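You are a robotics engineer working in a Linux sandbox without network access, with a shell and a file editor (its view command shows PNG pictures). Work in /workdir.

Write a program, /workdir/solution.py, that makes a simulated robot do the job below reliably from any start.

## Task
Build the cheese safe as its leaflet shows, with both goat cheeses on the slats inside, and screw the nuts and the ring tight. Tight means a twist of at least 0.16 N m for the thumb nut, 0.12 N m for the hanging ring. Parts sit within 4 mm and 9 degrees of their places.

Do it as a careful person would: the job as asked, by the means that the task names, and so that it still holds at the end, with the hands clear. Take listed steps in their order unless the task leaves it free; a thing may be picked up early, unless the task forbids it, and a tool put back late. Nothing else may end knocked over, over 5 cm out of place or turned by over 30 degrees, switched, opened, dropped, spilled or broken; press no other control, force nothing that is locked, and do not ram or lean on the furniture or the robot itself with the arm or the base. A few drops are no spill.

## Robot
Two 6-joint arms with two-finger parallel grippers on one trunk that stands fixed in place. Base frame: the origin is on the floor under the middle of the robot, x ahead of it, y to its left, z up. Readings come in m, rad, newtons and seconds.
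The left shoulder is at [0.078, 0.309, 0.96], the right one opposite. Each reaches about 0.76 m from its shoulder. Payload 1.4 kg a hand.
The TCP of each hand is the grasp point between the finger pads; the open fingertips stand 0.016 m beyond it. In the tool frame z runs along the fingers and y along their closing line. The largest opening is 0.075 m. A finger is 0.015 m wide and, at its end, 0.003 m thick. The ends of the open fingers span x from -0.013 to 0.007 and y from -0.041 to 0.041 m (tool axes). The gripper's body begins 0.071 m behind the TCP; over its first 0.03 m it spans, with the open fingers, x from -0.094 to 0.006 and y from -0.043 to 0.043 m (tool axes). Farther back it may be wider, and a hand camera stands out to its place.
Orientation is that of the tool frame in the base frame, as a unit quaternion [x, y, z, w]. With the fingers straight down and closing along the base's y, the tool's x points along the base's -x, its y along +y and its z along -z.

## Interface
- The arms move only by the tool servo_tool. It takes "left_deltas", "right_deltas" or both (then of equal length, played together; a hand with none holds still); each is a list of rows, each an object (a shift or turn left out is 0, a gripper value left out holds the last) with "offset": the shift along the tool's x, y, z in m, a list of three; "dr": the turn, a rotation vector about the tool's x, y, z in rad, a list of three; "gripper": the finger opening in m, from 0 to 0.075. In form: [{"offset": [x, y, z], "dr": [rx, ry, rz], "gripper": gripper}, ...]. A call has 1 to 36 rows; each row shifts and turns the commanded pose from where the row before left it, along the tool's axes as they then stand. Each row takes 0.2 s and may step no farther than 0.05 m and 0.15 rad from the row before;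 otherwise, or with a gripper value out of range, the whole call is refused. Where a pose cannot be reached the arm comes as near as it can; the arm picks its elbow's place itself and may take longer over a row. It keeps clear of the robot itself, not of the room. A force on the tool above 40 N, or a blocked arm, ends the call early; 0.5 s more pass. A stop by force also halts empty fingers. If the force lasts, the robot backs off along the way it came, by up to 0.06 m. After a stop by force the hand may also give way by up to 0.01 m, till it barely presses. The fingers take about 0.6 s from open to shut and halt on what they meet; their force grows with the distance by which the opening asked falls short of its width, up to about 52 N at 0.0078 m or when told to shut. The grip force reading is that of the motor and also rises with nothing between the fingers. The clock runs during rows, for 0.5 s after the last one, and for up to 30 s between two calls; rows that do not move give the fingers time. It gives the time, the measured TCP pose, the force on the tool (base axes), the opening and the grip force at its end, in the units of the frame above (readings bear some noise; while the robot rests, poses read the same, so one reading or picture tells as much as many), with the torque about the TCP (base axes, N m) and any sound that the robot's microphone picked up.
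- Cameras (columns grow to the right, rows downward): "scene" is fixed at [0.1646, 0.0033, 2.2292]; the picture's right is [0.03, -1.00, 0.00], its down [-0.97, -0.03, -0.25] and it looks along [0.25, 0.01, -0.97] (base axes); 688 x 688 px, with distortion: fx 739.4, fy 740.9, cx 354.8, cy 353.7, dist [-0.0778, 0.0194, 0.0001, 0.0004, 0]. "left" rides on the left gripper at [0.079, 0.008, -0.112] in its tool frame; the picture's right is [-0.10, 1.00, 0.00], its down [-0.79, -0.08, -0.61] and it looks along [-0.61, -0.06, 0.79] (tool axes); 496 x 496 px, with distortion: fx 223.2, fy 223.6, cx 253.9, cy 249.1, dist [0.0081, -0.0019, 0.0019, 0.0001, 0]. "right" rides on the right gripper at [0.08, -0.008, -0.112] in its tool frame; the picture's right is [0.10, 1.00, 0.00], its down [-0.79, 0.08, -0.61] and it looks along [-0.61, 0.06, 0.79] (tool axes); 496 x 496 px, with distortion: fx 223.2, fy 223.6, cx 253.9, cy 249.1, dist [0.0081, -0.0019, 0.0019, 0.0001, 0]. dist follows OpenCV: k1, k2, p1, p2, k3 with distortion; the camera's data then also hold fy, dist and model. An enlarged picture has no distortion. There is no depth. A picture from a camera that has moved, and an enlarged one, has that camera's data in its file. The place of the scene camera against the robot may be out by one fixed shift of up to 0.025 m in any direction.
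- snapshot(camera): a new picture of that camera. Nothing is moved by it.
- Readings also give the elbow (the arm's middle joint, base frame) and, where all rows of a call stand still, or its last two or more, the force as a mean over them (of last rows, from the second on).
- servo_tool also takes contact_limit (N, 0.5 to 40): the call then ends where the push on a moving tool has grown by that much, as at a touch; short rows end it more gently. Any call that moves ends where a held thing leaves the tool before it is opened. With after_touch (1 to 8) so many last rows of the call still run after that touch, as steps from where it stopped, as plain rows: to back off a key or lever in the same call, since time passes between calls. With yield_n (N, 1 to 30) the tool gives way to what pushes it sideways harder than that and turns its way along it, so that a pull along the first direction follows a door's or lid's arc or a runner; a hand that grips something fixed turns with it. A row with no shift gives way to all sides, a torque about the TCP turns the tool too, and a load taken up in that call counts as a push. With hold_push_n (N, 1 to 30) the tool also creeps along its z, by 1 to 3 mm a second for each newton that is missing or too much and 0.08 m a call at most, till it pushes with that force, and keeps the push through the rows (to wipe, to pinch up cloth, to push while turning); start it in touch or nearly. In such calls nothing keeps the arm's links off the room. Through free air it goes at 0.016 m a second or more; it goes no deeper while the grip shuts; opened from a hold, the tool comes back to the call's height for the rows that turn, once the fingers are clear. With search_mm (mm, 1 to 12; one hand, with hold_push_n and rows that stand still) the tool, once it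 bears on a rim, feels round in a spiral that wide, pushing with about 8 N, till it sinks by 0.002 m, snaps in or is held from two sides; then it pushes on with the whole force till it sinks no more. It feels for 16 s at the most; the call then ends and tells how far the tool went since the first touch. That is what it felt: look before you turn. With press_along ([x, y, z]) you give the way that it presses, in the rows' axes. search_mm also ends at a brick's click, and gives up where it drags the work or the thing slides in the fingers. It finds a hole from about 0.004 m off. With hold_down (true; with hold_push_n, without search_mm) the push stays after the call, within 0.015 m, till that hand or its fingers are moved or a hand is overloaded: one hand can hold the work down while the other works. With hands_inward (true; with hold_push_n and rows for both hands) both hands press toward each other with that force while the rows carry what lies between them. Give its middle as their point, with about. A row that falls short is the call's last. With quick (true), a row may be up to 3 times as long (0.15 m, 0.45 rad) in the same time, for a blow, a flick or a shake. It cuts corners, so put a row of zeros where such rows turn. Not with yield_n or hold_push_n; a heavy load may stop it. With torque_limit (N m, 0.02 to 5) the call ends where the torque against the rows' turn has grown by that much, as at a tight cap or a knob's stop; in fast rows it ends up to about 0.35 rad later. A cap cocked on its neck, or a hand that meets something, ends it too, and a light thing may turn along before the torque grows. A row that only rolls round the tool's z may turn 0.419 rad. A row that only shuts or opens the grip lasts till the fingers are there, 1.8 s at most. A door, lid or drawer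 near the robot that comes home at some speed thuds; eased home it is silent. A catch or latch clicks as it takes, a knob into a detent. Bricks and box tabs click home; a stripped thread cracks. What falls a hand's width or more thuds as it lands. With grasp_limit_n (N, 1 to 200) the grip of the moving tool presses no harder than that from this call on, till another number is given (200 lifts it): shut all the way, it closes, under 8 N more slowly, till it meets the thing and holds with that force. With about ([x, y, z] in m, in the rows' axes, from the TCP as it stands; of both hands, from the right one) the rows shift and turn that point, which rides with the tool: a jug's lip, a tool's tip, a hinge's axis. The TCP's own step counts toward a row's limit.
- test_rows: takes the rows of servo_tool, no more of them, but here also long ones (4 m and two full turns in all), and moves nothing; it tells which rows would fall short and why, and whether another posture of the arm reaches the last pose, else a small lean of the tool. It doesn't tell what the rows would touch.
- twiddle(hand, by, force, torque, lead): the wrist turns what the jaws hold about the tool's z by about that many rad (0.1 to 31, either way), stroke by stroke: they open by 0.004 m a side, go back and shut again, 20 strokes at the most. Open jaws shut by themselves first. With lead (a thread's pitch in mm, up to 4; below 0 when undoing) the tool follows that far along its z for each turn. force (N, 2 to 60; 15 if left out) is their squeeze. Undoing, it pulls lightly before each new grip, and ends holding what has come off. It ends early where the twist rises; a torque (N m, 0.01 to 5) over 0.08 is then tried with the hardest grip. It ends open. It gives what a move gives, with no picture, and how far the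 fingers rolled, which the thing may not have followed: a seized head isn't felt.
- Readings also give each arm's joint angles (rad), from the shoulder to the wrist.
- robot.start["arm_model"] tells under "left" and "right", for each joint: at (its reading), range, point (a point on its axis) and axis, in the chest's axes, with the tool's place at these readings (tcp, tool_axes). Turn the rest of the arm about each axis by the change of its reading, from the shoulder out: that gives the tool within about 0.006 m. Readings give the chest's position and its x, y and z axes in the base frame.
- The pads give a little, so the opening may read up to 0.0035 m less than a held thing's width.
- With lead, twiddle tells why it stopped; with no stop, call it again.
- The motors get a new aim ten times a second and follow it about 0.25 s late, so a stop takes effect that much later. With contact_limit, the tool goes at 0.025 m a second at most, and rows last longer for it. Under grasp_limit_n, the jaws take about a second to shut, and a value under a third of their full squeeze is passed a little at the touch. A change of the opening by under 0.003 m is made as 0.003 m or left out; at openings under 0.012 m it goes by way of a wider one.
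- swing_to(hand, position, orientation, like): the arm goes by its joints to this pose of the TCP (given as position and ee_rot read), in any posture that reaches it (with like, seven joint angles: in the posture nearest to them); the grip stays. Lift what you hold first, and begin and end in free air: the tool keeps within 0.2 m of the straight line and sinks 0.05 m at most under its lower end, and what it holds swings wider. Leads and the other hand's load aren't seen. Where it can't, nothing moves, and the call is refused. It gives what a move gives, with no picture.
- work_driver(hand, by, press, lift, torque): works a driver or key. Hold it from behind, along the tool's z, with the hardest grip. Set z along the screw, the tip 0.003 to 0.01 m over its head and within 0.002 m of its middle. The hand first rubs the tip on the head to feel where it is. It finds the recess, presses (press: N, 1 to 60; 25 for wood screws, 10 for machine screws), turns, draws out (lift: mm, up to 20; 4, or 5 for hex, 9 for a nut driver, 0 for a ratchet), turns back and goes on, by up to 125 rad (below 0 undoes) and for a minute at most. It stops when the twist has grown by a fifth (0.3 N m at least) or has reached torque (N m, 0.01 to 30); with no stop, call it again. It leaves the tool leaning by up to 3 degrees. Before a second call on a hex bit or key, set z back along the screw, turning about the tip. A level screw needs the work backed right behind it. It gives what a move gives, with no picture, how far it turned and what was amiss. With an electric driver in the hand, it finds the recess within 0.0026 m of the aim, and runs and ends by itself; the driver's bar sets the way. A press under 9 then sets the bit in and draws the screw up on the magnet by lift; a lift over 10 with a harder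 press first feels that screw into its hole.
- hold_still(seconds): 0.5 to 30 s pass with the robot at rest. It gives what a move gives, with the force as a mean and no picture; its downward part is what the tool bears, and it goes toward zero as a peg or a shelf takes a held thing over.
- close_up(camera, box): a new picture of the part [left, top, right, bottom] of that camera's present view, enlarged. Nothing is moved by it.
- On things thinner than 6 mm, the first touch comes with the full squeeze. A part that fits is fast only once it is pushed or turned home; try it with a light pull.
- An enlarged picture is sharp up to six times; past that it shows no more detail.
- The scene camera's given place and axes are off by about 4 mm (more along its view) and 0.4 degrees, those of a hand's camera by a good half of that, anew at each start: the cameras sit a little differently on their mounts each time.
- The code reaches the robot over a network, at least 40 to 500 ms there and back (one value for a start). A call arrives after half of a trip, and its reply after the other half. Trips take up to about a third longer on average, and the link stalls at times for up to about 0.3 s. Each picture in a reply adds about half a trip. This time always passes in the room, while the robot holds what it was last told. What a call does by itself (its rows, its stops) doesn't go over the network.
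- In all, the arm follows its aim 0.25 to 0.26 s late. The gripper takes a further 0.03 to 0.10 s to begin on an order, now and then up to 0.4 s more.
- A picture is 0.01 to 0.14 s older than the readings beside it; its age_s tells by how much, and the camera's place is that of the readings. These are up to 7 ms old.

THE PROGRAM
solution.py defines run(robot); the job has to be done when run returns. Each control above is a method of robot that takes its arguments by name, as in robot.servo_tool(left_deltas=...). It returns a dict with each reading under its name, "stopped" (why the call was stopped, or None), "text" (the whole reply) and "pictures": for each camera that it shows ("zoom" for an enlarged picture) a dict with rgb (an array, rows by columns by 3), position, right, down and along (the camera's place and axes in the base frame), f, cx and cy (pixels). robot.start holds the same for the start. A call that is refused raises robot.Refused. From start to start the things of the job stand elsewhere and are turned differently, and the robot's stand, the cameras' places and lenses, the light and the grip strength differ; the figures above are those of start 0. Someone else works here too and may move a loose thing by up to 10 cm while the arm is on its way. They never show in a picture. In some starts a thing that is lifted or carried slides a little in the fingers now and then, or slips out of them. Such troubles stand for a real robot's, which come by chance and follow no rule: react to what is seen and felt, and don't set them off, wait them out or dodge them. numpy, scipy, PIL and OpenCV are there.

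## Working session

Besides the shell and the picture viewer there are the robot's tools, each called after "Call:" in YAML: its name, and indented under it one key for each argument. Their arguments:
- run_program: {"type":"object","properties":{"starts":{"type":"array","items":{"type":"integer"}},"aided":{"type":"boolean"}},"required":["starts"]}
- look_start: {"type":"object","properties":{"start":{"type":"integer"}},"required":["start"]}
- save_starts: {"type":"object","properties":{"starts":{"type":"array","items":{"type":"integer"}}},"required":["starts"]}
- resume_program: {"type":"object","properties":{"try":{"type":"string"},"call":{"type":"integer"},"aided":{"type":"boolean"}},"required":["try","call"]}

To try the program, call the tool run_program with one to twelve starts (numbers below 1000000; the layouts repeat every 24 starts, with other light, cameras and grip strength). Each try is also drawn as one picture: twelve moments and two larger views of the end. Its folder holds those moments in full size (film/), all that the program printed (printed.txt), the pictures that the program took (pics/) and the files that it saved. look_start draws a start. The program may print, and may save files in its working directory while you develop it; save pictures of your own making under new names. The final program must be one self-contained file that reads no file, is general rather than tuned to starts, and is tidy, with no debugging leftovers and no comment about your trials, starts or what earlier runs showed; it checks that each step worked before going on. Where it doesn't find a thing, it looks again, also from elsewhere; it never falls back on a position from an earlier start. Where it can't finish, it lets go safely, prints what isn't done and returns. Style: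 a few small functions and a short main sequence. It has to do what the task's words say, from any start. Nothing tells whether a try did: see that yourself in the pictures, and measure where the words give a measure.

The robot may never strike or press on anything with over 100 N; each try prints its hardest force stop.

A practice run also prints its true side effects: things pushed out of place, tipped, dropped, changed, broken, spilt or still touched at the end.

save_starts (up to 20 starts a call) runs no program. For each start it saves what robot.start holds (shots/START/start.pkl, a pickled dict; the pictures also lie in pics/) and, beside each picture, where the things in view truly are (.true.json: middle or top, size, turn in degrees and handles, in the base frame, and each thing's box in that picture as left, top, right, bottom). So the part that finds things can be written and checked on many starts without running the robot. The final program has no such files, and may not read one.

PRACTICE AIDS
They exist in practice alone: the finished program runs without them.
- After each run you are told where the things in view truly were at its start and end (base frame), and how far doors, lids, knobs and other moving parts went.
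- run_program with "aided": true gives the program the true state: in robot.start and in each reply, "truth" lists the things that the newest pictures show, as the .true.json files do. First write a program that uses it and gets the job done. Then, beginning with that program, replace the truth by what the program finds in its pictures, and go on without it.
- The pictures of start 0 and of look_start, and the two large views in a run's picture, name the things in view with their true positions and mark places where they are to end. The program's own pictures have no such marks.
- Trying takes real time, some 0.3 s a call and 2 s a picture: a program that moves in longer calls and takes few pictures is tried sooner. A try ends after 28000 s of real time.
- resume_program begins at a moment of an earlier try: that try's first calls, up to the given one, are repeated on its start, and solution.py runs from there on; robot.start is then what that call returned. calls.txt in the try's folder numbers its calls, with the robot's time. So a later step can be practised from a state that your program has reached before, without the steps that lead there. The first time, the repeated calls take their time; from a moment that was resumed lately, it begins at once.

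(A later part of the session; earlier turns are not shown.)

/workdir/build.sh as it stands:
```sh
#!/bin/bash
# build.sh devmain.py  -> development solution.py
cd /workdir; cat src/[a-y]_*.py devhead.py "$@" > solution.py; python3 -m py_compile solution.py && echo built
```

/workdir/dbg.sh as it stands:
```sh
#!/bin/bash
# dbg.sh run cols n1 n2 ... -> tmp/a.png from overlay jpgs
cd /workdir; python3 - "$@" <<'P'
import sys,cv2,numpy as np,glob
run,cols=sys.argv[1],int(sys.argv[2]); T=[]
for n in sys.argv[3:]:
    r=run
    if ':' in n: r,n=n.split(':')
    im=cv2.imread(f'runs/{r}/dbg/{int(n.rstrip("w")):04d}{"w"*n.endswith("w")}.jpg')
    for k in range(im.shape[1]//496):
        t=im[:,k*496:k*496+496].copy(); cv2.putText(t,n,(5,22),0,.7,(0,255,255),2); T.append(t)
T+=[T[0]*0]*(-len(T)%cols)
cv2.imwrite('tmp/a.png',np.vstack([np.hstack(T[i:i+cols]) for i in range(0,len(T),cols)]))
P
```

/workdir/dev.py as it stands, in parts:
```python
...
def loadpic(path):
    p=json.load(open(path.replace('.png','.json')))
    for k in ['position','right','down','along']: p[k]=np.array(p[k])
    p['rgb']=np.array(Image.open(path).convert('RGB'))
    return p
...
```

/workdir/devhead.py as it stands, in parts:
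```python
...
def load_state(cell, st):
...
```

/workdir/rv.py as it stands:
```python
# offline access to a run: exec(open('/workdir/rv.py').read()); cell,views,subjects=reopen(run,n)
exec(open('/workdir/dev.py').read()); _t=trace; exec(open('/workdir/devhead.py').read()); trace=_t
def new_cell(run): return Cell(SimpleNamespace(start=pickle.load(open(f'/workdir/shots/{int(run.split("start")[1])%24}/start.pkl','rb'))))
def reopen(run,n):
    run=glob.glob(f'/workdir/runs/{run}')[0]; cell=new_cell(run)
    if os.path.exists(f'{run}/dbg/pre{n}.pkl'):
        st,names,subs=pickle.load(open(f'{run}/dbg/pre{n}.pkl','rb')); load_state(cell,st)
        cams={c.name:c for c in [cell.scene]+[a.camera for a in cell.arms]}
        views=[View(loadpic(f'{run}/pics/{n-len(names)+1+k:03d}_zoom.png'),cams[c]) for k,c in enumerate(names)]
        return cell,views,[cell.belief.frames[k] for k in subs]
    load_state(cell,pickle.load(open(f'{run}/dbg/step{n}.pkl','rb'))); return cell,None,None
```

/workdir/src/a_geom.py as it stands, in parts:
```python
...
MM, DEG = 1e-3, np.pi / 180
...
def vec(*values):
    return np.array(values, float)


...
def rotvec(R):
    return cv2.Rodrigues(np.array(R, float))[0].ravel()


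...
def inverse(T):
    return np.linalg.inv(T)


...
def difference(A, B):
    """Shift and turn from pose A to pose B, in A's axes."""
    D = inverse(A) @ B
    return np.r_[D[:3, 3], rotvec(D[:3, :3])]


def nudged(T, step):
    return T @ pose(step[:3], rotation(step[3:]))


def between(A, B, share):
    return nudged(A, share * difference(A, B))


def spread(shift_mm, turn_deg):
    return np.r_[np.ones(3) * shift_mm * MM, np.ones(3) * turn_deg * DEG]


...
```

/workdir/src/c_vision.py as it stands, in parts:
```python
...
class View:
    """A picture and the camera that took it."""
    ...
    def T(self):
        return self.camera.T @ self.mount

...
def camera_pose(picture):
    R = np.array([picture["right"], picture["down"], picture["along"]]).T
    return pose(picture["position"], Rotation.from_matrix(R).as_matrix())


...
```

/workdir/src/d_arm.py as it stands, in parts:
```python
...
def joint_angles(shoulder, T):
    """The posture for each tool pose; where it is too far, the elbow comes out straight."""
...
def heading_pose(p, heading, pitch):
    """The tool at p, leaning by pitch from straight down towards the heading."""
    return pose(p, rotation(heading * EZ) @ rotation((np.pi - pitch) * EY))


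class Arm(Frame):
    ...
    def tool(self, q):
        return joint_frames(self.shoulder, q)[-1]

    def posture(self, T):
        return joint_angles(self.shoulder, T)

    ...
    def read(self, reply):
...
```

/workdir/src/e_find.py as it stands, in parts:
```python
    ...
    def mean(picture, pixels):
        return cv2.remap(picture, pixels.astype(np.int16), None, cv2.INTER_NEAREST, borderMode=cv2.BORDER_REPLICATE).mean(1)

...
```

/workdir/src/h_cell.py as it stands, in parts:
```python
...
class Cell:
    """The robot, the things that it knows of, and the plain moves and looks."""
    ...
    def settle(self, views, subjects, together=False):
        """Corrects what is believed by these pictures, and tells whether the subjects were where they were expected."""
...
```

```bash
cd /workdir; tail -32 runs/011_start4/log.txt | cut -c1-170; ./dbg.sh 011_start4 3 86 88 88w
```

```text
82 t134 r147 look r nut 1.70
82 t134 r147 leg nut right 2 8.5 pitch 0 0
83 t142 r152 sent r26 F[1 1 1] g38.6 
84 t142 r154 look r nut 1.49
84 t142 r154 line up [ 0.5 -3.6  5.  -0.   0.4  2.1]
85 t143 r154 sent r1 F[1 1 0] g38.6 
86 t143 r155 look r nut 1.62
86 t143 r155 line up [-1.3  0.1 -1.4  0.1 -0.   1.3]
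87 t145 r156 sent r2 F[-1 -1  2] g38.6 
88 t145 r156 look r nut 0.00
88 t145 r157 look r nut 0.00 W
88 t145 r157 trouble Failed('the nut is not where it should be')
Traceback (most recent call last):
  File "solution.py", line 1705, in run
    bring_base(cell); trace('step', cell, 'base', cell.base.p * 1e3)
    ~~~~~~~~~~^^^^^^
  File "solution.py", line 1633, in bring_base
    put_aside(cell, parts, goal)
    ~~~~~~~~~^^^^^^^^^^^^^^^^^^^
  File "solution.py", line 1583, in put_aside
    take(cell, leg)
    ~~~~^^^^^^^^^^^
  File "solution.py", line 1456, in take
    line_up(cell, arm, lambda: part.T @ leg.hold, look, spread(1.5, 2), 2)
    ~~~~~~~^^^^^^^^^^^^^^^^^^^^^^^^^^^^^^^^^^^^^^^^^^^^^^^^^^^^^^^^^^^^^^^
  File "solution.py", line 1433, in line_up
    look()
    ~~~~^^
  File "solution.py", line 1369, in expect
    raise Failed(f"the {subjects[0].kind} is not where it should be")
<run_path>.Failed: the nut is not where it should be
88 t145 r157 end 
```

View /workdir/tmp/a.png

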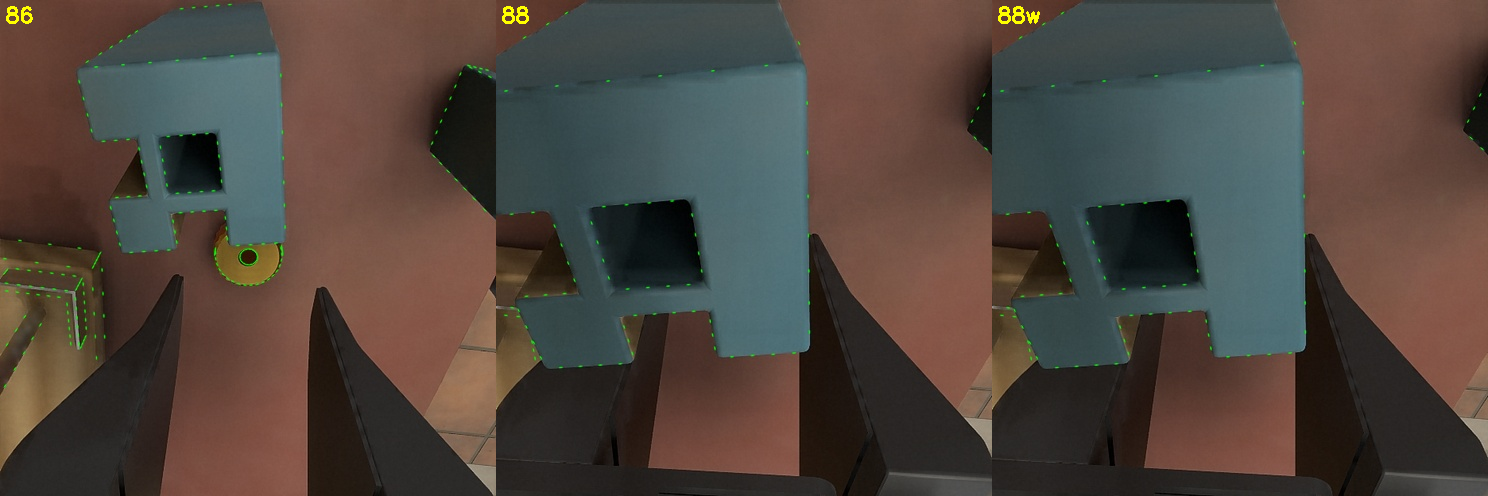

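```bash
cd /workdir; ls runs/011_start2 | head; sed -n '118,130p' runs/011_start2/calls.txt | cut -c1-400; ls runs; cat dev.py | head -60
```

```text
calls.txt
dbg
film
film.png
log.txt
pics
printed.txt
solution.py
118 214.0 s close_up
119 214.6 s close_up
120 216.0 s servo_tool
121 216.4 s close_up
122 216.9 s close_up
123 218.3 s servo_tool
124 218.7 s close_up
125 219.2 s close_up
126 220.6 s servo_tool
127 220.9 s close_up
128 221.4 s close_up
129 222.8 s servo_tool
130 223.1 s close_up
003_start0
004_start0
005_start0
006_start0
007_start0
008_start0
009_start0
009_start1
009_start10
009_start11
009_start2
009_start3
009_start4
009_start5
009_start6
009_start7
009_start8
009_start9
010_start12
010_start13
010_start14
010_start15
010_start16
010_start17
010_start18
010_start19
010_start20
010_start21
010_start22
010_start23
011_start2
011_start4
011_start8
import json, pickle, glob, sys, os, time
TRACE=[]
def trace(*a): TRACE.append(a)
for _f in sorted(glob.glob('/workdir/src/[a-y]_*.py')): exec(compile(open(_f).read(),_f,'exec'))
from PIL import Image
np.set_printoptions(precision=4,suppress=True,linewidth=160)
def loadpic(path):
    p=json.load(open(path.replace('.png','.json')))
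    for k in ['position','right','down','along']: p[k]=np.array(p[k])
    p['rgb']=np.array(Image.open(path).convert('RGB'))
    return p
KIND={'grooved post':'post','gauze panel':'panel','oak slat':'slat','small goat cheese':'cheese','cheese safe roof':'roof','thumb nut':'nut'}
def truth_bodies(things):
    out=[]
    for t in things:
        k=KIND.get(t['name'])
        if k: out.append(Body(k,flat(*t['centre'][:2],t['yaw']*DEG+(np.pi/2 if k=='slat' else 0),t['foot_top_z'][0])))
    return out
def overlay(view,bodies,pairs=None,k=1,allb=None,mask=False):
    im=cv2.resize(np.ascontiguousarray(view.rgb),None,fx=k,fy=k,interpolation=cv2.INTER_CUBIC)
    def px(u): return tuple(int(v) for v in ((u+0.5)*k-0.5)*16)
    if mask:
        o=render(view,allb or bodies,2)[3]; m=np.array([b.kind in('robot','rack') for b in (allb or bodies)]+[False])[o]
        cs=cv2.findContours(cv2.resize(m.astype(np.uint8),im.shape[:2]),cv2.RETR_LIST,cv2.CHAIN_APPROX_NONE)[0]; cv2.drawContours(im,cs,-1,(255,255,0),1)
    for b in bodies:
        if b.kind=='robot' or not len(b.shape.marks): continue
        n,pix,nor,s=visible_marks(view,b,allb or bodies)
        for u,nn in zip(pix,nor):
            t=np.array([nn[1],-nn[0]])*2/k
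            cv2.line(im,px(u-t),px(u+t),(0,255,0),1,cv2.LINE_AA,4)
    return im
def sheet(ims,path,cols,size):
    rows=(len(ims)+cols-1)//cols; W=np.zeros((rows*size,cols*size,3),np.uint8)
    for i,im in enumerate(ims):
        k=size/max(im.shape[:2]); im=cv2.resize(im,None,fx=k,fy=k,interpolation=cv2.INTER_AREA)[:size,:size]
        W[(i//cols)*size:(i//cols)*size+im.shape[0],(i%cols)*size:(i%cols)*size+im.shape[1]]=im
    Image.fromarray(W).save(path)
```

```bash
cd /workdir; cat > m2.py <<'E'
def run(robot):
    cell = Cell(robot); log = []; rng = np.random.default_rng(3)
    cmd = {a: a.reading.copy() for a in cell.arms}
    def send(goals, tag, **k):
        rows = {}
        for a, gs in goals.items():
            rows[a.name + '_deltas'] = []
            for g in gs:
                d = difference(cmd[a], g); cmd[a] = g
                rows[a.name + '_deltas'].append(dict(offset=d[:3].tolist(), dr=d[3:].tolist()))
        r = robot.servo_tool(**rows, **k)
        for a in cell.arms: a.read(r)
        log.append((tag, r['time_s'], r['stopped'], [(cmd[a].copy(), a.reading.copy(), r[a.name + '_joint angles'], r[a.name + '_wrist_force'], r[a.name + '_wrist_torque'], [a.posture(g) for g in goals[a]]) for a in cell.arms]))
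        if len(log) == 3: print(r['text'])
    for pitch, x in ((10, 0.42), (35, 0.52)):
        home = {a: heading_pose(vec(x, 0.2 * a.side, 0.97), -0.3 * a.side, pitch * DEG) for a in cell.arms}
        send({a: [between(cmd[a], home[a], k / 16) for k in range(1, 17)] for a in cell.arms}, 'go')
        for k in range(40):
            s = rng.choice([1, 2, 4, 10])
            send({a: [nudged(home[a], rng.normal(size=6) * spread(s, s * 0.3) * 0.7)] + [] for a in cell.arms}, 'one')
            if k % 8 == 0: send({a: [cmd[a]] * 5 for a in cell.arms}, 'still')
        for k in range(12):
            g = {a: a.posture(nudged(home[a], rng.normal(size=6) * spread(5, 1.5))) for a in cell.arms}
            amps = [(1, 1, -.7, -.7, .45, .45, -.25, -.25, 0), (1, -.85, .7, -.55, .4, -.25, 0)][k % 2]
            send({a: [a.tool(g[a] + amp * 0.012 * vec(1, 1, -1, 1, 1, 1)) for amp in amps] for a in cell.arms}, 'dither%d' % (k % 2))
    pickle.dump(log, open('fric.pkl', 'wb'))
E
./build.sh m2.py
```

```text
built
```

Call:
run_program:
  starts: [2,4]

```text
start 2: the program ran to its end; ended at 172 s after 116 calls; force stops 0; side effects: none; picture: runs/012_start2/film.png
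truly, at the start (base frame, m): grooved post middle [0.45, -0.285, 0.79], turned 41.0 degrees; gauze panel middle [0.67, -0.195, 0.793], turned 0.0 degrees; oak slat middle [0.447, 0.432, 0.746], turned -121.0 degrees; grooved post middle [0.474, -0.059, 0.79], turned 144.0 degrees; gauze panel middle [0.67, -0.245, 0.793], turned 0.0 degrees; oak slat middle [0.456, 0.32, 0.746], turned 3.0 degrees; grooved post middle [0.4, -0.257, 0.79], turned -8.0 degrees; gauze panel middle [0.67, -0.295, 0.793], turned 0.0 degrees; oak slat middle [0.603, 0.169, 0.746], turned 86.0 degrees; grooved post middle [0.434, -0.352, 0.79], turned -10.0 degrees; gauze panel middle [0.67, -0.345, 0.793], turned 0.0 degrees; oak slat middle [0.424, 0.288, 0.746], turned -1.0 degrees; small goat cheese middle [0.47, 0.175, 0.757], turned -6.0 degrees; small goat cheese middle [0.459, 0.097, 0.757], turned 80.0 degrees; cheese safe roof middle [0.662, 0.32, 0.758], turned -179.0 degrees; thumb nut middle [0.515, -0.161, 0.747], turned 16.0 degrees
truly, at the end (base frame, m): grooved post middle [0.45, -0.285, 0.79], turned 41.0 degrees; gauze panel middle [0.67, -0.195, 0.793], turned 0.0 degrees; oak slat middle [0.447, 0.432, 0.746], turned -121.0 degrees; grooved post middle [0.474, -0.059, 0.79], turned 144.0 degrees; gauze panel middle [0.67, -0.245, 0.793], turned 0.0 degrees; oak slat middle [0.456, 0.32, 0.746], turned 3.0 degrees; grooved post middle [0.4, -0.257, 0.79], turned -8.0 degrees; gauze panel middle [0.67, -0.295, 0.793], turned 0.0 degrees; oak slat middle [0.603, 0.169, 0.746], turned 86.0 degrees; grooved post middle [0.434, -0.352, 0.79], turned -10.0 degrees; gauze panel middle [0.67, -0.345, 0.793], turned 0.0 degrees; oak slat middle [0.424, 0.288, 0.746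], turned -1.0 degrees; small goat cheese middle [0.47, 0.175, 0.757], turned -6.0 degrees; small goat cheese middle [0.459, 0.097, 0.757], turned 80.0 degrees; cheese safe roof middle [0.662, 0.32, 0.758], turned -179.0 degrees; thumb nut middle [0.515, -0.161, 0.747], turned 16.0 degrees
time_s: 7.0
left_position: [0.4367, 0.1966, 0.9771]
left_ee_rot: [0.112, 0.989, -0.008, 0.093]
left_wrist_force: [-3.4, 0.9, -1.1]
left_mean force: [-2.57, 0.6, -0.91]
left_wrist_torque: [-0.02, 0.0, -0.05]
left_finger_gap: 0.075
left_finger_force: 0.1
left_joint angles: [0.269, 0.464, 0.0, 1.246, 1.244, 1.583, 0.04]
left_elbow: [0.1932, 0.263, 1.1961]
right_position: [0.4261, -0.2041, 0.9477]
right_ee_rot: [-0.154, 0.984, 0.011, 0.093]
right_wrist_force: [-0.7, -0.6, 1.2]
right_mean force: [-0.34, 0.11, 0.47]
right_wrist_torque: [-0.02, 0.04, -0.02]
right_finger_gap: 0.075
right_finger_force: 0.1
right_joint angles: [0.262, 0.41, 0.0, 1.44, 1.105, 1.569, -0.049]
right_elbow: [0.1809, -0.2682, 1.2019]
left joints allow a turn about the tool's z of: [2.094, -2.094]
right joints allow a turn about the tool's z of: [2.094, -2.094]
chest position: [0.0002, 0.0002, 0.9599]
chest axes: [[1.0, 0.0, 0.0], [0.0, 1.0, 0.0], [0.0, 0.0, 1.0]]

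start 4: the program ran to its end; ended at 159 s after 116 calls; force stops 0; side effects: none; picture: runs/012_start4/film.png
truly, at the start (base frame, m): grooved post middle [0.35, -0.21, 0.79], turned 177.0 degrees; gauze panel middle [0.62, -0.245, 0.793], turned 0.0 degrees; oak slat middle [0.448, 0.459, 0.746], turned 152.0 degrees; grooved post middle [0.501, -0.271, 0.79], turned 92.0 degrees; gauze panel middle [0.62, -0.295, 0.793], turned 0.0 degrees; oak slat middle [0.574, 0.42, 0.746], turned 156.0 degrees; grooved post middle [0.624, -0.528, 0.79], turned -23.0 degrees; gauze panel middle [0.62, -0.345, 0.793], turned 0.0 degrees; oak slat middle [0.345, 0.281, 0.746], turned -175.0 degrees; grooved post middle [0.435, -0.215, 0.79], turned 12.0 degrees; gauze panel middle [0.62, -0.395, 0.793], turned 0.0 degrees; oak slat middle [0.484, 0.288, 0.746], turned 166.0 degrees; small goat cheese middle [0.395, 0.102, 0.757], turned -108.0 degrees; small goat cheese middle [0.4, 0.008, 0.757], turned 104.0 degrees; cheese safe roof middle [0.638, 0.175, 0.758], turned -89.0 degrees; thumb nut middle [0.404, 0.19, 0.747], turned 17.0 degrees
truly, at the end (base frame, m): grooved post middle [0.35, -0.21, 0.79], turned 177.0 degrees; gauze panel middle [0.62, -0.245, 0.793], turned 0.0 degrees; oak slat middle [0.448, 0.459, 0.746], turned 152.0 degrees; grooved post middle [0.501, -0.271, 0.79], turned 92.0 degrees; gauze panel middle [0.62, -0.295, 0.793], turned 0.0 degrees; oak slat middle [0.574, 0.42, 0.746], turned 156.0 degrees; grooved post middle [0.624, -0.528, 0.79], turned -23.0 degrees; gauze panel middle [0.62, -0.345, 0.793], turned 0.0 degrees; oak slat middle [0.345, 0.281, 0.746], turned -175.0 degrees; grooved post middle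 [0.435, -0.215, 0.79], turned 12.0 degrees; gauze panel middle [0.62, -0.395, 0.793], turned 0.0 degrees; oak slat middle [0.484, 0.288, 0.746], turned 166.0 degrees; small goat cheese middle [0.395, 0.102, 0.757], turned -108.0 degrees; small goat cheese middle [0.4, 0.008, 0.757], turned 104.0 degrees; cheese safe roof middle [0.638, 0.175, 0.758], turned -89.0 degrees; thumb nut middle [0.404, 0.19, 0.747], turned 17.0 degrees
time_s: 6.6
left_position: [0.4369, 0.197, 0.9765]
left_ee_rot: [0.114, 0.989, -0.011, 0.092]
left_wrist_force: [-2.5, 0.9, -0.2]
left_mean force: [-2.92, 0.64, -1.16]
left_wrist_torque: [0.01, -0.01, -0.02]
left_finger_gap: 0.0751
left_finger_force: 0.1
left_joint angles: [0.265, 0.468, 0.0, 1.244, 1.246, 1.576, 0.033]
left_elbow: [0.1941, 0.264, 1.1959]
right_position: [0.4254, -0.204, 0.9464]
right_ee_rot: [-0.151, 0.984, 0.01, 0.092]
right_wrist_force: [2.5, 1.2, 1.0]
right_mean force: [2.15, 0.53, 0.78]
right_wrist_torque: [0.02, 0.01, 0.0]
right_finger_gap: 0.0751
right_finger_force: 0.0
right_joint angles: [0.262, 0.408, 0.0, 1.449, 1.1, 1.571, -0.042]
right_elbow: [0.181, -0.2681, 1.2021]
left joints allow a turn about the tool's z of: [2.094, -2.094]
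right joints allow a turn about the tool's z of: [2.094, -2.094]
chest position: [0.0001, -0.0001, 0.96]
chest axes: [[1.0, 0.0, 0.0], [0.0, 1.0, 0.0], [0.0, 0.0, 1.0]]
```

```bash
cd /workdir; cat > tmp/f1.py <<'E'
exec(open('/workdir/dev.py').read())
np.set_printoptions(precision=1,suppress=True,linewidth=200)
for run in ('012_start2','012_start4'):
    log=pickle.load(open(f'runs/{run}/fric.pkl','rb'))
    for ai,side in ((0,1),(1,-1)):
        sh=vec(0.06,0.3*side,0.96); last=None
        print(run,ai)
        for k,(tag,t,st,d) in enumerate(log):
            cmd,rd,ja,F,Tq,_=d[ai]; qc,qr=joint_angles(sh,cmd),joint_angles(sh,rd)
            if last is not None and (run=='012_start2' and ai==0 and (k<22 or 44<k<62) or k in (1,2,50,51,60,61,112,113)):
                print(k,tag,'cmd-read',(qc-qr)*1e3,'moved',(qr-last)*1e3,'mm',(cmd-rd)[:3,3]*1e3,np.array(F))
            last=qr
E
python3 tmp/f1.py
```

```text
012_start2 0
1 one cmd-read [ 3.8  7.  -8.8  6.1  2.5  2.5] moved [   6.6   67.3 -123.4   47.1  -12.5  -63. ] mm [ 0.8  1.  -0.4] [-6.1  2.3 -2.5]
2 still cmd-read [ 4.   4.7 -6.6  6.2  2.5  2.7] moved [-0.1  2.3 -2.1 -0.1 -0.  -0.1] mm [ 0.3  1.2 -0.1] [-3.4  0.9 -1.1]
3 one cmd-read [ 1.2 -2.8  0.5 -0.9  1.9  6.4] moved [ -6.1 -59.2 115.6 -42.   17.5  65.1] mm [0.2 0.4 0.9] [ 4.9 -0.8  0.7]
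4 one cmd-read [ 4.2 -5.9  6.8 -4.4  5.3  4.4] moved [  4.  -33.2  46.8 -25.   11.2   1. ] mm [-0.3  1.   0.3] [2.9 0.3 1.8]
5 one cmd-read [  1.9   7.4 -10.    9.5   1.3  -3.4] moved [ -9.2  26.9 -39.    7.9  -2.7 -14.9] mm [ 0.2  0.3 -0.1] [-5.   1.6 -2.3]
6 one cmd-read [ 1.2  2.4 -5.5  5.5 -4.4  0.6] moved [ 7.9  0.3  3.1  1.7 -4.8 20.6] mm [0.3 1.2 0.5] [ 4.9 -1.4  2.2]
7 one cmd-read [ 2.4 -2.   3.4 -1.2  0.8 -1.6] moved [ -4.1   6.1 -15.7  21.8  -1.8 -10.2] mm [-0.3  0.8 -0.2] [-0.8 -0.3 -0.6]
8 one cmd-read [ 0.   3.3 -1.2  3.8  1.9  6.4] moved [ -8.2   0.6  -2.3  15.8 -31.2   0.3] mm [-0.6  0.1 -0.9] [-0.7  1.5 -0.8]
9 one cmd-read [  1.4  -6.6  13.8 -11.5   4.4   2.7] moved [  7.5  -1.2   0.4 -12.3  23.5   3.7] mm [-0.5  0.  -1.2] [1.9 0.3 0. ]
10 one cmd-read [ 3.2 -2.4  6.1 -6.2  2.3  1.5] moved [-1.8 -0.9  8.8 -9.6 -2.5 -1.6] mm [ 0.3  0.8 -0.7] [ 6.3 -2.   0.3]
11 still cmd-read [4.  1.3 1.4 0.8 3.2 2.1] moved [-0.7 -3.7  4.8 -7.  -0.9 -0.6] mm [-0.2  1.1 -0.8] [ 1.1 -0.1  0.5]
12 one cmd-read [ 0.2  1.6 -1.2  5.3 -1.6  0.4] moved [ -3.2  10.6 -14.9   9.3  -7.4   3.3] mm [-0.9  0.6 -0.3] [-4.9  2.  -2.5]
13 one cmd-read [-0.3 -4.3 14.6 -9.7 -1.7 -3.6] moved [14.5  2.6 -3.4  7.9 24.6  2.2] mm [-1.   0.3 -2.1] [ 0.8 -0.3  0.7]
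14 one cmd-read [ 1.  -4.1  9.2 -4.8 -3.1 -2.2] moved [ -6.    7.4 -20.4  21.1  -1.5   0.2] mm [-0.7  1.  -0.8] [2.6 0.  0.1]
15 one cmd-read [ 0.8 -7.3  9.2 -4.2 -1.3 -5.1] moved [ -0.2 -16.1  -9.5  13.9 -21.7 -24.5] mm [-1.   0.6  0.3] [ 0.7 -1.  -1.3]
16 one cmd-read [-1.5 -0.4  7.1 -6.9 -1.5  3.8] moved [ -0.3   0.   43.7 -43.8   1.1  13.8] mm [-0.  -0.1 -1.6] [2.3 0.  1.1]
17 one cmd-read [ 1.6 -5.6 12.3 -8.6  2.7  1.8] moved [  4.7   6.8 -19.2  12.3  20.3  21.1] mm [-0.7  0.4 -1.1] [-3.3  0.6 -1.2]
18 one cmd-read [-0.5 -4.3  5.  -2.4  4.3  1. ] moved [ 48.5 -27.   27.4 -25.4  38.4   2.6] mm [-0.8 -0.7  0.3] [ 3.3 -0.9  1.6]
19 one cmd-read [ 1.7  1.2  1.4  3.  -0.6 -2.2] moved [-55.4  19.6 -15.3  14.5 -55.9 -26.1] mm [-0.8  0.9 -0.8] [ 4.6 -0.6  1.8]
20 still cmd-read [ 0.7  0.9  0.3  2.7 -3.  -3. ] moved [1.  0.3 1.1 0.3 2.4 0.8] mm [-0.5  0.8 -0.4] [ 0.5 -0.5 -0.9]
21 one cmd-read [  1.4  -8.5  13.3 -10.7   1.7  -5.6] moved [  0.1  14.9 -21.2   3.8   2.5 -14.3] mm [-0.5  0.1 -0.3] [-4.3  1.8 -2.3]
45 one cmd-read [ 0.5  5.3 -6.3  8.1  0.8  3.6] moved [  3.4  56.4 -58.1  52.2  20.8  38. ] mm [-0.4  0.3 -0.3] [ 3.3 -1.2  1. ]
46 dither0 cmd-read [ 2.2 -3.5  5.  -1.8 -1.3  0.7] moved [ 23.6 -55.9  60.1 -52.5   8.7  20.9] mm [-0.5  1.2 -0. ] [-1.8  0.4 -1.2]
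47 dither1 cmd-read [ 1.5 -0.5 -0.8  1.9 -1.5  0.6] moved [  2.7 -22.9  24.6 -17.4 -11.2 -24.5] mm [-0.1  0.9  0.4] [ 2.1 -0.5  1.2]
48 dither0 cmd-read [ 1.4 -0.  -1.   2.6  1.   1.2] moved [-15.2  38.  -22.   -6.5   1.8 -21.5] mm [-0.3  0.5  0.3] [-4.   2.1 -1.4]
49 dither1 cmd-read [ 1.7 -2.5  3.8  0.5  1.8  0.3] moved [ 15.9 -40.5  29.6  13.2   3.8  25.8] mm [-0.9  0.6 -0.1] [-2.1  0.4 -0.1]
50 dither0 cmd-read [ 5.2  3.7 -8.7  6.8  5.   1. ] moved [-15.4  -2.8  -8.4  -9.4 -24.8 -78. ] mm [0.7 1.  0.9] [ 2.6 -0.8  0.1]
51 dither1 cmd-read [-0.1 -0.5  0.8 -0.4 -0.6 -3.2] moved [-35.1 -54.4  53.7 -13.2 -78.6  38.4] mm [-0.1 -0.  -0. ] [ 3.7 -0.5  0.7]
52 dither0 cmd-read [-0.1 -2.4  2.2  0.6 -2.1 -1.7] moved [ 35.3  50.  -42.9  10.4 108.5  38.4] mm [-0.6  0.4  0.3] [0.1 0.8 0.3]
53 dither1 cmd-read [ 4.   2.5 -2.9  4.4  3.1 -2.3] moved [ -9.7 -35.3  45.7 -30.6  14.2 -11. ] mm [-0.1  0.9 -0.1] [-1.8  0.5 -1.2]
54 dither0 cmd-read [ 0.7  2.1 -5.5  3.5 -3.3  1.1] moved [ 17.8  41.4 -35.2  18.8   7.1 -35.9] mm [0.7 0.7 0.6] [-4.4  1.  -1.7]
55 dither1 cmd-read [-0.7  4.2 -4.4  4.7 -1.8 -3.1] moved [-27.3 -32.3  37.9 -49.9 -19.5  25.4] mm [-0.1 -0.1 -0.4] [-0.5  0.5  1.5]
56 dither0 cmd-read [ 0.4 -0.   0.7 -0.1 -2.3  0.6] moved [-15.2  66.1 -98.  101.8 -83.3 -65.7] mm [ 0.   0.6 -0.1] [-0.7 -0.2 -1.3]
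57 dither1 cmd-read [-0.3  3.2 -5.7  3.2 -2.8 -2.6] moved [ 22.1 -62.1 122.  -93.9  73.4  81.5] mm [0.7 0.1 0.3] [1.  0.3 0.7]
58 go cmd-read [ 2.1  0.8  0.5 -6.3  3.1  2.4] moved [  73.1   17.1   29.6 -461.5   39.    13.3] mm [1.4 0.3 0.1] [ 0.2  0.1 -0.2]
59 one cmd-read [-0.1 -3.7  4.2 -7.5  1.1 -4.1] moved [ 16.4 -47.5  81.9 -81.9  30.  -26.7] mm [ 0.5 -0.5  1. ] [ 4.3 -0.1  1.3]
60 still cmd-read [-0.6 -3.6  3.7 -7.1  0.8 -4.4] moved [ 0.5 -0.1  0.5 -0.4  0.3  0.4] mm [ 0.5 -0.7  1.1] [ 2.6 -0.6  0.5]
61 one cmd-read [  0.    9.9 -14.   12.2  -2.5  -1.4] moved [-12.4  35.8 -58.   54.8 -23.3  26.7] mm [ 0.8  0.2 -0.8] [-4.3  0.8 -1.8]
112 dither0 cmd-read [-0.3 -2.1  3.2 -0.9  0.4  2.4] moved [-26.5  -3.1  66.  -59.3 -48.5  45.9] mm [-0.6  0.  -0.1] [-5.1  1.2 -2. ]
113 dither1 cmd-read [ 2.1 -2.3  0.3  0.8  4.5 -0.1] moved [ 43.8  -4.9 -52.9  73.4  64.8  19.6] mm [-0.2  0.3  0.9] [ 2.3 -0.3  0.8]
012_start2 1
1 one cmd-read [ 0.1  4.6 -3.2 -1.8  1.2  0.9] moved [  -5.7    7.3   80.6 -100.6    9.5  -16.8] mm [ 1.2  0.2 -0.8] [-0.3 -0.4  1.2]
2 still cmd-read [ 0.5  4.1 -4.5  0.2  3.3  1.1] moved [-0.4  0.5  1.3 -2.  -2.1 -0.2] mm [ 1.1 -0.  -0.3] [-0.7 -0.6  1.2]
50 dither0 cmd-read [-0.4  1.  -5.7  4.8 -1.4  3.1] moved [-14.9 -85.7 143.  -86.8  -8.   -8.7] mm [0.1 0.3 1.1] [3.4 0.2 0.5]
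51 dither1 cmd-read [ 2.7  0.7 -2.6  2.8  0.6  3.4] moved [-38.3  71.1 -95.6  55.6 -61.3 -12.2] mm [-0.4  1.   0.4] [-4.8 -1.3 -2.1]
60 still cmd-read [-1.4  2.2 -4.4  4.6 -6.4 -3. ] moved [-1.6  0.4 -3.5  3.4 -2.1 -5.1] mm [0.  0.3 0.2] [-0.2  0.4 -0.8]
61 one cmd-read [ -1.6  12.7 -17.   11.2  -4.2   0.8] moved [12.7  4.9  3.5 -3.2 11.3 17.5] mm [ 1.6  0.3 -0.8] [-0.9  0.6  0. ]
112 dither0 cmd-read [ 0.3  3.2 -5.4  3.6 -3.4  1.2] moved [ 41.9  27.2  -6.5 -21.   43.4  15.2] mm [0.3 0.9 0.1] [-3.2  0.2 -0.8]
113 dither1 cmd-read [ 2.7 -1.9 -0.2  0.  -0.2  3.4] moved [-47.7 -17.4  -1.9  33.1  -3.2 -27.1] mm [-0.3  1.4  0.9] [-0.3  0.1 -0.8]
012_start4 0
1 one cmd-read [  0.9   3.2 -10.7  10.8  -4.6  -3.7] moved [   6.7   64.8 -117.3   39.1  -10.6  -59.1] mm [0.  1.  1.5] [-6.5  0.1 -3.1]
2 still cmd-read [ 0.5  3.4 -7.1  6.9 -4.7 -4.1] moved [ 0.4 -0.2 -3.6  3.9  0.1  0.4] mm [0.1 0.8 0.5] [-2.5  0.9 -0.2]
50 dither0 cmd-read [-1.9 -0.8 -0.3  1.6 -0.3 -3.6] moved [-12.4   4.  -18.7  -6.5 -22.3 -77. ] mm [-0.5 -0.7  0.4] [1.9 0.5 0.9]
51 dither1 cmd-read [-1.1  1.2 -2.   2.7 -0.6 -4.3] moved [-41.1 -60.7  64.9 -21.5 -84.   35. ] mm [-0.3 -0.4  0.1] [-2.2  0.2 -0.6]
60 still cmd-read [ 0.3 -3.3 -2.5  0.9 -0.4 -3.1] moved [-0.7 -0.3  1.1 -0.7 -2.3  0.1] mm [ 0.4 -0.   2.3] [3.2 0.1 0.3]
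61 one cmd-read [-0.3  2.7 -8.3  9.9 -0.5  6. ] moved [-11.2  43.4 -69.9  65.  -26.5  20.6] mm [-0.1  0.2  0.7] [-4.2  2.3 -1. ]
112 dither0 cmd-read [ 1.  -2.6  3.8 -0.8  4.2  0. ] moved [-29.6  -7.1  70.7 -62.5 -49.7  52. ] mm [-0.8 -0.1 -0.1] [-6.1  1.  -1.9]
113 dither1 cmd-read [-0.4 -4.4  3.8 -0.4  2.3  2.3] moved [ 47.6  -3.3 -55.8  74.7  70.7  14.9] mm [-0.9 -0.3  0.7] [-1.6  0.4 -0.3]
012_start4 1
1 one cmd-read [ 0.6  4.3 -7.5  3.2  2.7 -4.7] moved [ -18.5    8.    83.9 -103.5    2.2  -17. ] mm [ 1.2 -0.1  0.4] [5.2 1.4 1. ]
2 still cmd-read [ -0.5   4.4 -10.    3.4   0.8  -5.7] moved [ 1.2 -0.1  2.5 -0.2  2.   1. ] mm [ 1.8 -0.1  1. ] [2.5 1.2 1. ]
50 dither0 cmd-read [ 0.9 -1.1 -2.   3.3 -1.5  0.3] moved [-17.8 -84.6 136.5 -78.9  -4.5  -7.9] mm [-0.5  0.5  0.9] [1.8 0.1 0.9]
51 dither1 cmd-read [ 1.  -0.4 -4.   1.2  0.6 -0.5] moved [-35.3  70.  -90.6  55.7 -61.5 -11. ] mm [0.5 0.4 1.1] [ 1.3 -0.6  0.5]
60 still cmd-read [ -4.   -0.1  -4.1   4.8 -10.2  -6.3] moved [ 0.  -0.1  0.5 -0.6  0.6  1.9] mm [ 0.  -0.4  1.1] [0.4 0.7 0.2]
61 one cmd-read [-2.2  1.9 -4.7  5.3 -4.4  0.1] moved [10.7 13.4 -8.4  2.9  7.7 14.9] mm [-0.  -0.3  0.3] [-5.3 -2.1 -2.4]
112 dither0 cmd-read [ 1.2 -0.  -6.2  3.1 -2.1 -3. ] moved [ 36.6  34.2 -13.7  -7.6  36.7  14.6] mm [0.6 1.  1.9] [ 1.8  1.4 -0.6]
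113 dither1 cmd-read [-1.2  1.3 -2.3  5.3 -4.5  1. ] moved [-42.9 -23.8  -0.6  27.3   2.4 -28.9] mm [-0.7  0.1 -0.3] [-1.7  1.1 -0.3]
```

```bash
cd /workdir; cat > tmp/f2.py <<'E'
exec(open('/workdir/dev.py').read())
np.set_printoptions(precision=2,suppress=True,linewidth=200)
X=[];Y=[];S=[]
for run in ('012_start2','012_start4'):
    log=pickle.load(open(f'runs/{run}/fric.pkl','rb'))
    for ai in (0,1):
        last=None
        for k,(tag,t,st,d) in enumerate(log):
            cmd,rd=d[ai][:2]; res=np.r_[(cmd-rd)[:3,3]*1e3, rotvec(cmd[:3,:3]@rd[:3,:3].T)/DEG]
            if last is not None:
                mv=np.r_[(cmd-last[0])[:3,3]*1e3,rotvec(cmd[:3,:3]@last[0][:3,:3].T)/DEG]
                X.append((tag,last[1],mv,res))
            last=(cmd,res)
for tag in ('one','still','dither0','dither1'):
    r0,mv,r1=[np.array([x[i] for x in X if x[0]==tag]) for i in (1,2,3)]
    print(tag,len(r1),'rms',np.sqrt((r1**2).mean(0)),'rms change',np.sqrt(((r1-r0)**2).mean(0)))
    if tag=='one':
        for lo,hi in ((0,2.5),(2.5,6),(6,99)):
            m=(np.linalg.norm(mv[:,:3],axis=1)>lo)&(np.linalg.norm(mv[:,:3],axis=1)<=hi)
            print('  ',lo,hi,m.sum(),[np.linalg.lstsq(np.c_[r0[m,i],np.tanh(mv[m,i]/(1 if i<3 else .3))],r1[m,i],rcond=None)[0] for i in range(6)], r1[m].std(0))
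E
python3 tmp/f2.py; cat > tmp/f3.py <<'E'
exec(open('/workdir/rv.py').read())
np.set_printoptions(precision=1,suppress=True,linewidth=200)
for n in (119,122,125,128,131,143,146,149,152,155,158,161,164):
    cell,views,subs=reopen('011_start2',n); a=cell.arms[0]
    rd=a.reading.copy(); pic=camera_pose(loadpic(f'runs/011_start2/pics/{n-1:03d}_zoom.png'))@inverse(a.camera.nominal)
    t0=a.T.copy(); cell.settle(views,subs)
    print(n,'read',rd[:3,3]*1e3,'at pic',(pic-rd)[:3,3]*1e3,'true-read before',(t0-rd)[:3,3]*1e3,'after',(a.T-rd)[:3,3]*1e3,'base',cell.base.p*1e3,'held',a.held.local[:3,3]*1e3)
E
OMP_NUM_THREADS=1 python3 tmp/f3.py
```

```text
one 320 rms [0.71 0.77 0.85 0.19 0.21 0.2 ] rms change [0.77 0.77 1.07 0.28 0.33 0.29]
   0 2.5 46 [array([0.43, 0.18]), array([0.65, 0.36]), array([0.54, 0.15]), array([0.3 , 0.16]), array([0.08, 0.2 ]), array([0.33, 0.12])] [0.65 0.64 0.64 0.18 0.21 0.15]
   2.5 6 132 [array([0.46, 0.15]), array([0.65, 0.3 ]), array([0.36, 0.29]), array([0.18, 0.17]), array([0.07, 0.18]), array([0.25, 0.17])] [0.69 0.73 0.74 0.19 0.21 0.19]
   6 99 142 [array([0.42, 0.17]), array([0.44, 0.17]), array([0.08, 0.16]), array([0.14, 0.16]), array([-0.14,  0.14]), array([0.07, 0.14])] [0.75 0.84 0.89 0.2  0.22 0.21]
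still 40 rms [0.65 0.72 1.02 0.22 0.2  0.2 ] rms change [0.18 0.17 0.31 0.06 0.08 0.06]
dither0 48 rms [0.55 0.68 0.67 0.16 0.1  0.15] rms change [0.62 0.62 0.82 0.15 0.2  0.17]
dither1 48 rms [0.54 0.73 0.59 0.13 0.12 0.15] rms change [0.66 0.6  0.92 0.15 0.16 0.15]Traceback (most recent call last):
  File "/workdir/tmp/f3.py", line 4, in <module>
    cell,views,subs=reopen('011_start2',n); a=cell.arms[0]
                    ~~~~~~^^^^^^^^^^^^^^^^
  File "<string>", line 9, in reopen
  File "<string>", line 8, in loadpic
FileNotFoundError: [Errno 2] No such file or directory: '/workdir/runs/011_start2/pics/118_zoom.json'
```

```bash
cd /workdir; ls runs/011_start2/pics | head -20; ls runs/011_start2/pics | wc -l; ls runs/011_start2/pics | tail -4; du -sh runs; df -h /workdir | tail -1; cat runs/011_start2/pics/$(ls runs/011_start2/pics | grep json | tail -1)
```

```text
000_left.json
000_left.png
000_right.json
000_right.png
000_scene.json
000_scene.png
004_zoom.json
004_zoom.png
005_zoom.json
005_zoom.png
006_zoom.json
006_zoom.png
007_zoom.json
007_zoom.png
008_zoom.json
008_zoom.png
010_zoom.json
010_zoom.png
011_zoom.json
011_zoom.png
188
200_zoom.json
200_zoom.png
202_zoom.json
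202_zoom.png
490M	runs
/dev/vda        252G  2.1G   80G   3% /
{"position": [0.4272, 0.4085, 0.837], "right": [0.9946, -0.0868, 0.0571], "down": [-0.0939, -0.5143, 0.8526], "along": [-0.0446, -0.8533, -0.5195], "f": 497.1, "cx": 273.3, "cy": 367.3, "age_s": 0.038}
```

```bash
cd /workdir; cat > rv.py <<'E'
# offline access to a run: exec(open('/workdir/rv.py').read()); cell,views,subjects=reopen(run,n)
exec(open('/workdir/dev.py').read()); _t=trace; exec(open('/workdir/devhead.py').read()); trace=_t
def new_cell(run): return Cell(SimpleNamespace(start=pickle.load(open(f'/workdir/shots/{int(run.split("start")[1])%24}/start.pkl','rb'))))
def picfile(run,n):
    run=run if run.startswith('/') else f'/workdir/runs/{run}'
    calls=[int(l.split()[0]) for l in open(f'{run}/calls.txt') if 'close_up' in l]
    pics=sorted(glob.glob(f'{run}/pics/*_zoom.png'),key=lambda f:int(os.path.basename(f).split('_')[0]))
    return dict(zip(calls[::-1],pics[::-1]))[n]
def reopen(run,n):
    run=glob.glob(f'/workdir/runs/{run}')[0]; cell=new_cell(run)
    if os.path.exists(f'{run}/dbg/pre{n}.pkl'):
        st,names,subs=pickle.load(open(f'{run}/dbg/pre{n}.pkl','rb')); load_state(cell,st)
        cams={c.name:c for c in [cell.scene]+[a.camera for a in cell.arms]}
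        views=[View(loadpic(picfile(run,n-len(names)+1+k)),cams[c]) for k,c in enumerate(names)]
        return cell,views,[cell.belief.frames[k] for k in subs]
    load_state(cell,pickle.load(open(f'{run}/dbg/step{n}.pkl','rb'))); return cell,None,None
E
sed -i "s|loadpic(f'runs/011_start2/pics/{n-1:03d}_zoom.png')|loadpic(picfile('011_start2',n-1))|" tmp/f3.py; grep -c close_up runs/011_start2/calls.txt; ls runs/011_start2/pics/*zoom.png | wc -l; OMP_NUM_THREADS=1 python3 tmp/f3.py; ./dbg.sh 011_start2 4 122 125 131 146 158 164
```

```text
91
91
119 read [478.3  10.9 810.8] at pic [ 0.4 -0.5  0.4] true-read before [-1.6 12.6 -3.2] after [-2.1 12.7 -4.7] base [482.    7.1 740.1] held [ 1.4  0.3 24.6]
122 read [480.8  11.1 814.3] at pic [-0.2 -0.1  0.3] true-read before [-2.1 12.7 -4.7] after [-2.1 12.8 -5. ] base [482.    7.2 740.1] held [ 1.4  0.3 24.7]
125 read [479.1  11.3 807.2] at pic [-0.2  0.1  0.1] true-read before [-2.1 12.8 -4.8] after [-1.7 12.9 -4.4] base [482.    7.2 740.1] held [ 1.3  0.4 24.9]
128 read [478.1   9.7 802.5] at pic [0.1 0.2 0.3] true-read before [-1.6 12.9 -4.3] after [-1.1 13.8 -4.3] base [482.    7.2 740.1] held [ 1.3  0.4 24.9]
131 read [478.9  10.2 793.8] at pic [0.  0.2 0.1] true-read before [-1.2 13.7 -4.1] after [-1.6 13.1 -4.1] base [481.9   7.3 740.1] held [ 1.5  0.9 25. ]
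143 read [480.2 -19.2 814.7] at pic [-0.4 -1.2  0.7] true-read before [-1.  13.4 -4.2] after [-0.1 15.5 -5.4] base [481.9   7.4 740.1] held [ 2.1 -0.2 24.4]
146 read [478.6 -25.6 815.1] at pic [-0.   0.2  0.2] true-read before [-0.2 15.  -4.9] after [ 0.5 15.6 -5.1] base [481.9   7.4 740.1] held [ 1.9 -0.2 24.6]
149 read [477.8 -24.2 803.6] at pic [-0.1 -0.3  0.1] true-read before [ 0.1 15.2 -4.9] after [-1.  14.  -5.2] base [481.9   7.4 740.1] held [ 1.9 -0.2 24.7]
152 read [479.4 -23.3 804.3] at pic [ 0.2 -0.1  0.2] true-read before [-1.1 14.  -5.2] after [-1.3 13.6 -5.2] base [481.9   7.4 740.1] held [ 2.  -0.2 24.7]
155 read [479.  -22.5 802.8] at pic [-0.9 -0.7 -0.4] true-read before [-1.3 13.6 -5.1] after [-0.6 14.9 -5.3] base [481.9   7.4 740.1] held [ 1.9 -0.2 24.8]
158 read [479.4 -24.3 805.1] at pic [ 0.2 -0.1  0.6] true-read before [-0.6 14.9 -5.2] after [-0.1 14.8 -5.1] base [481.9   7.4 740.1] held [ 1.9 -0.1 24.8]
161 read [479.1 -23.5 804.3] at pic [-0.3  0.  -0.1] true-read before [-0.2 14.7 -5. ] after [-0.4 14.6 -5.3] base [481.9   7.4 740.1] held [ 1.9 -0.1 24.8]
164 read [478.6 -22.9 797.1] at pic [-0.  -0.3  0.5] true-read before [-0.6 14.5 -5.2] after [-0.4 14.3 -4.2] base [481.8   7.3 740.1] held [ 1.6  0.6 24.8]
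```

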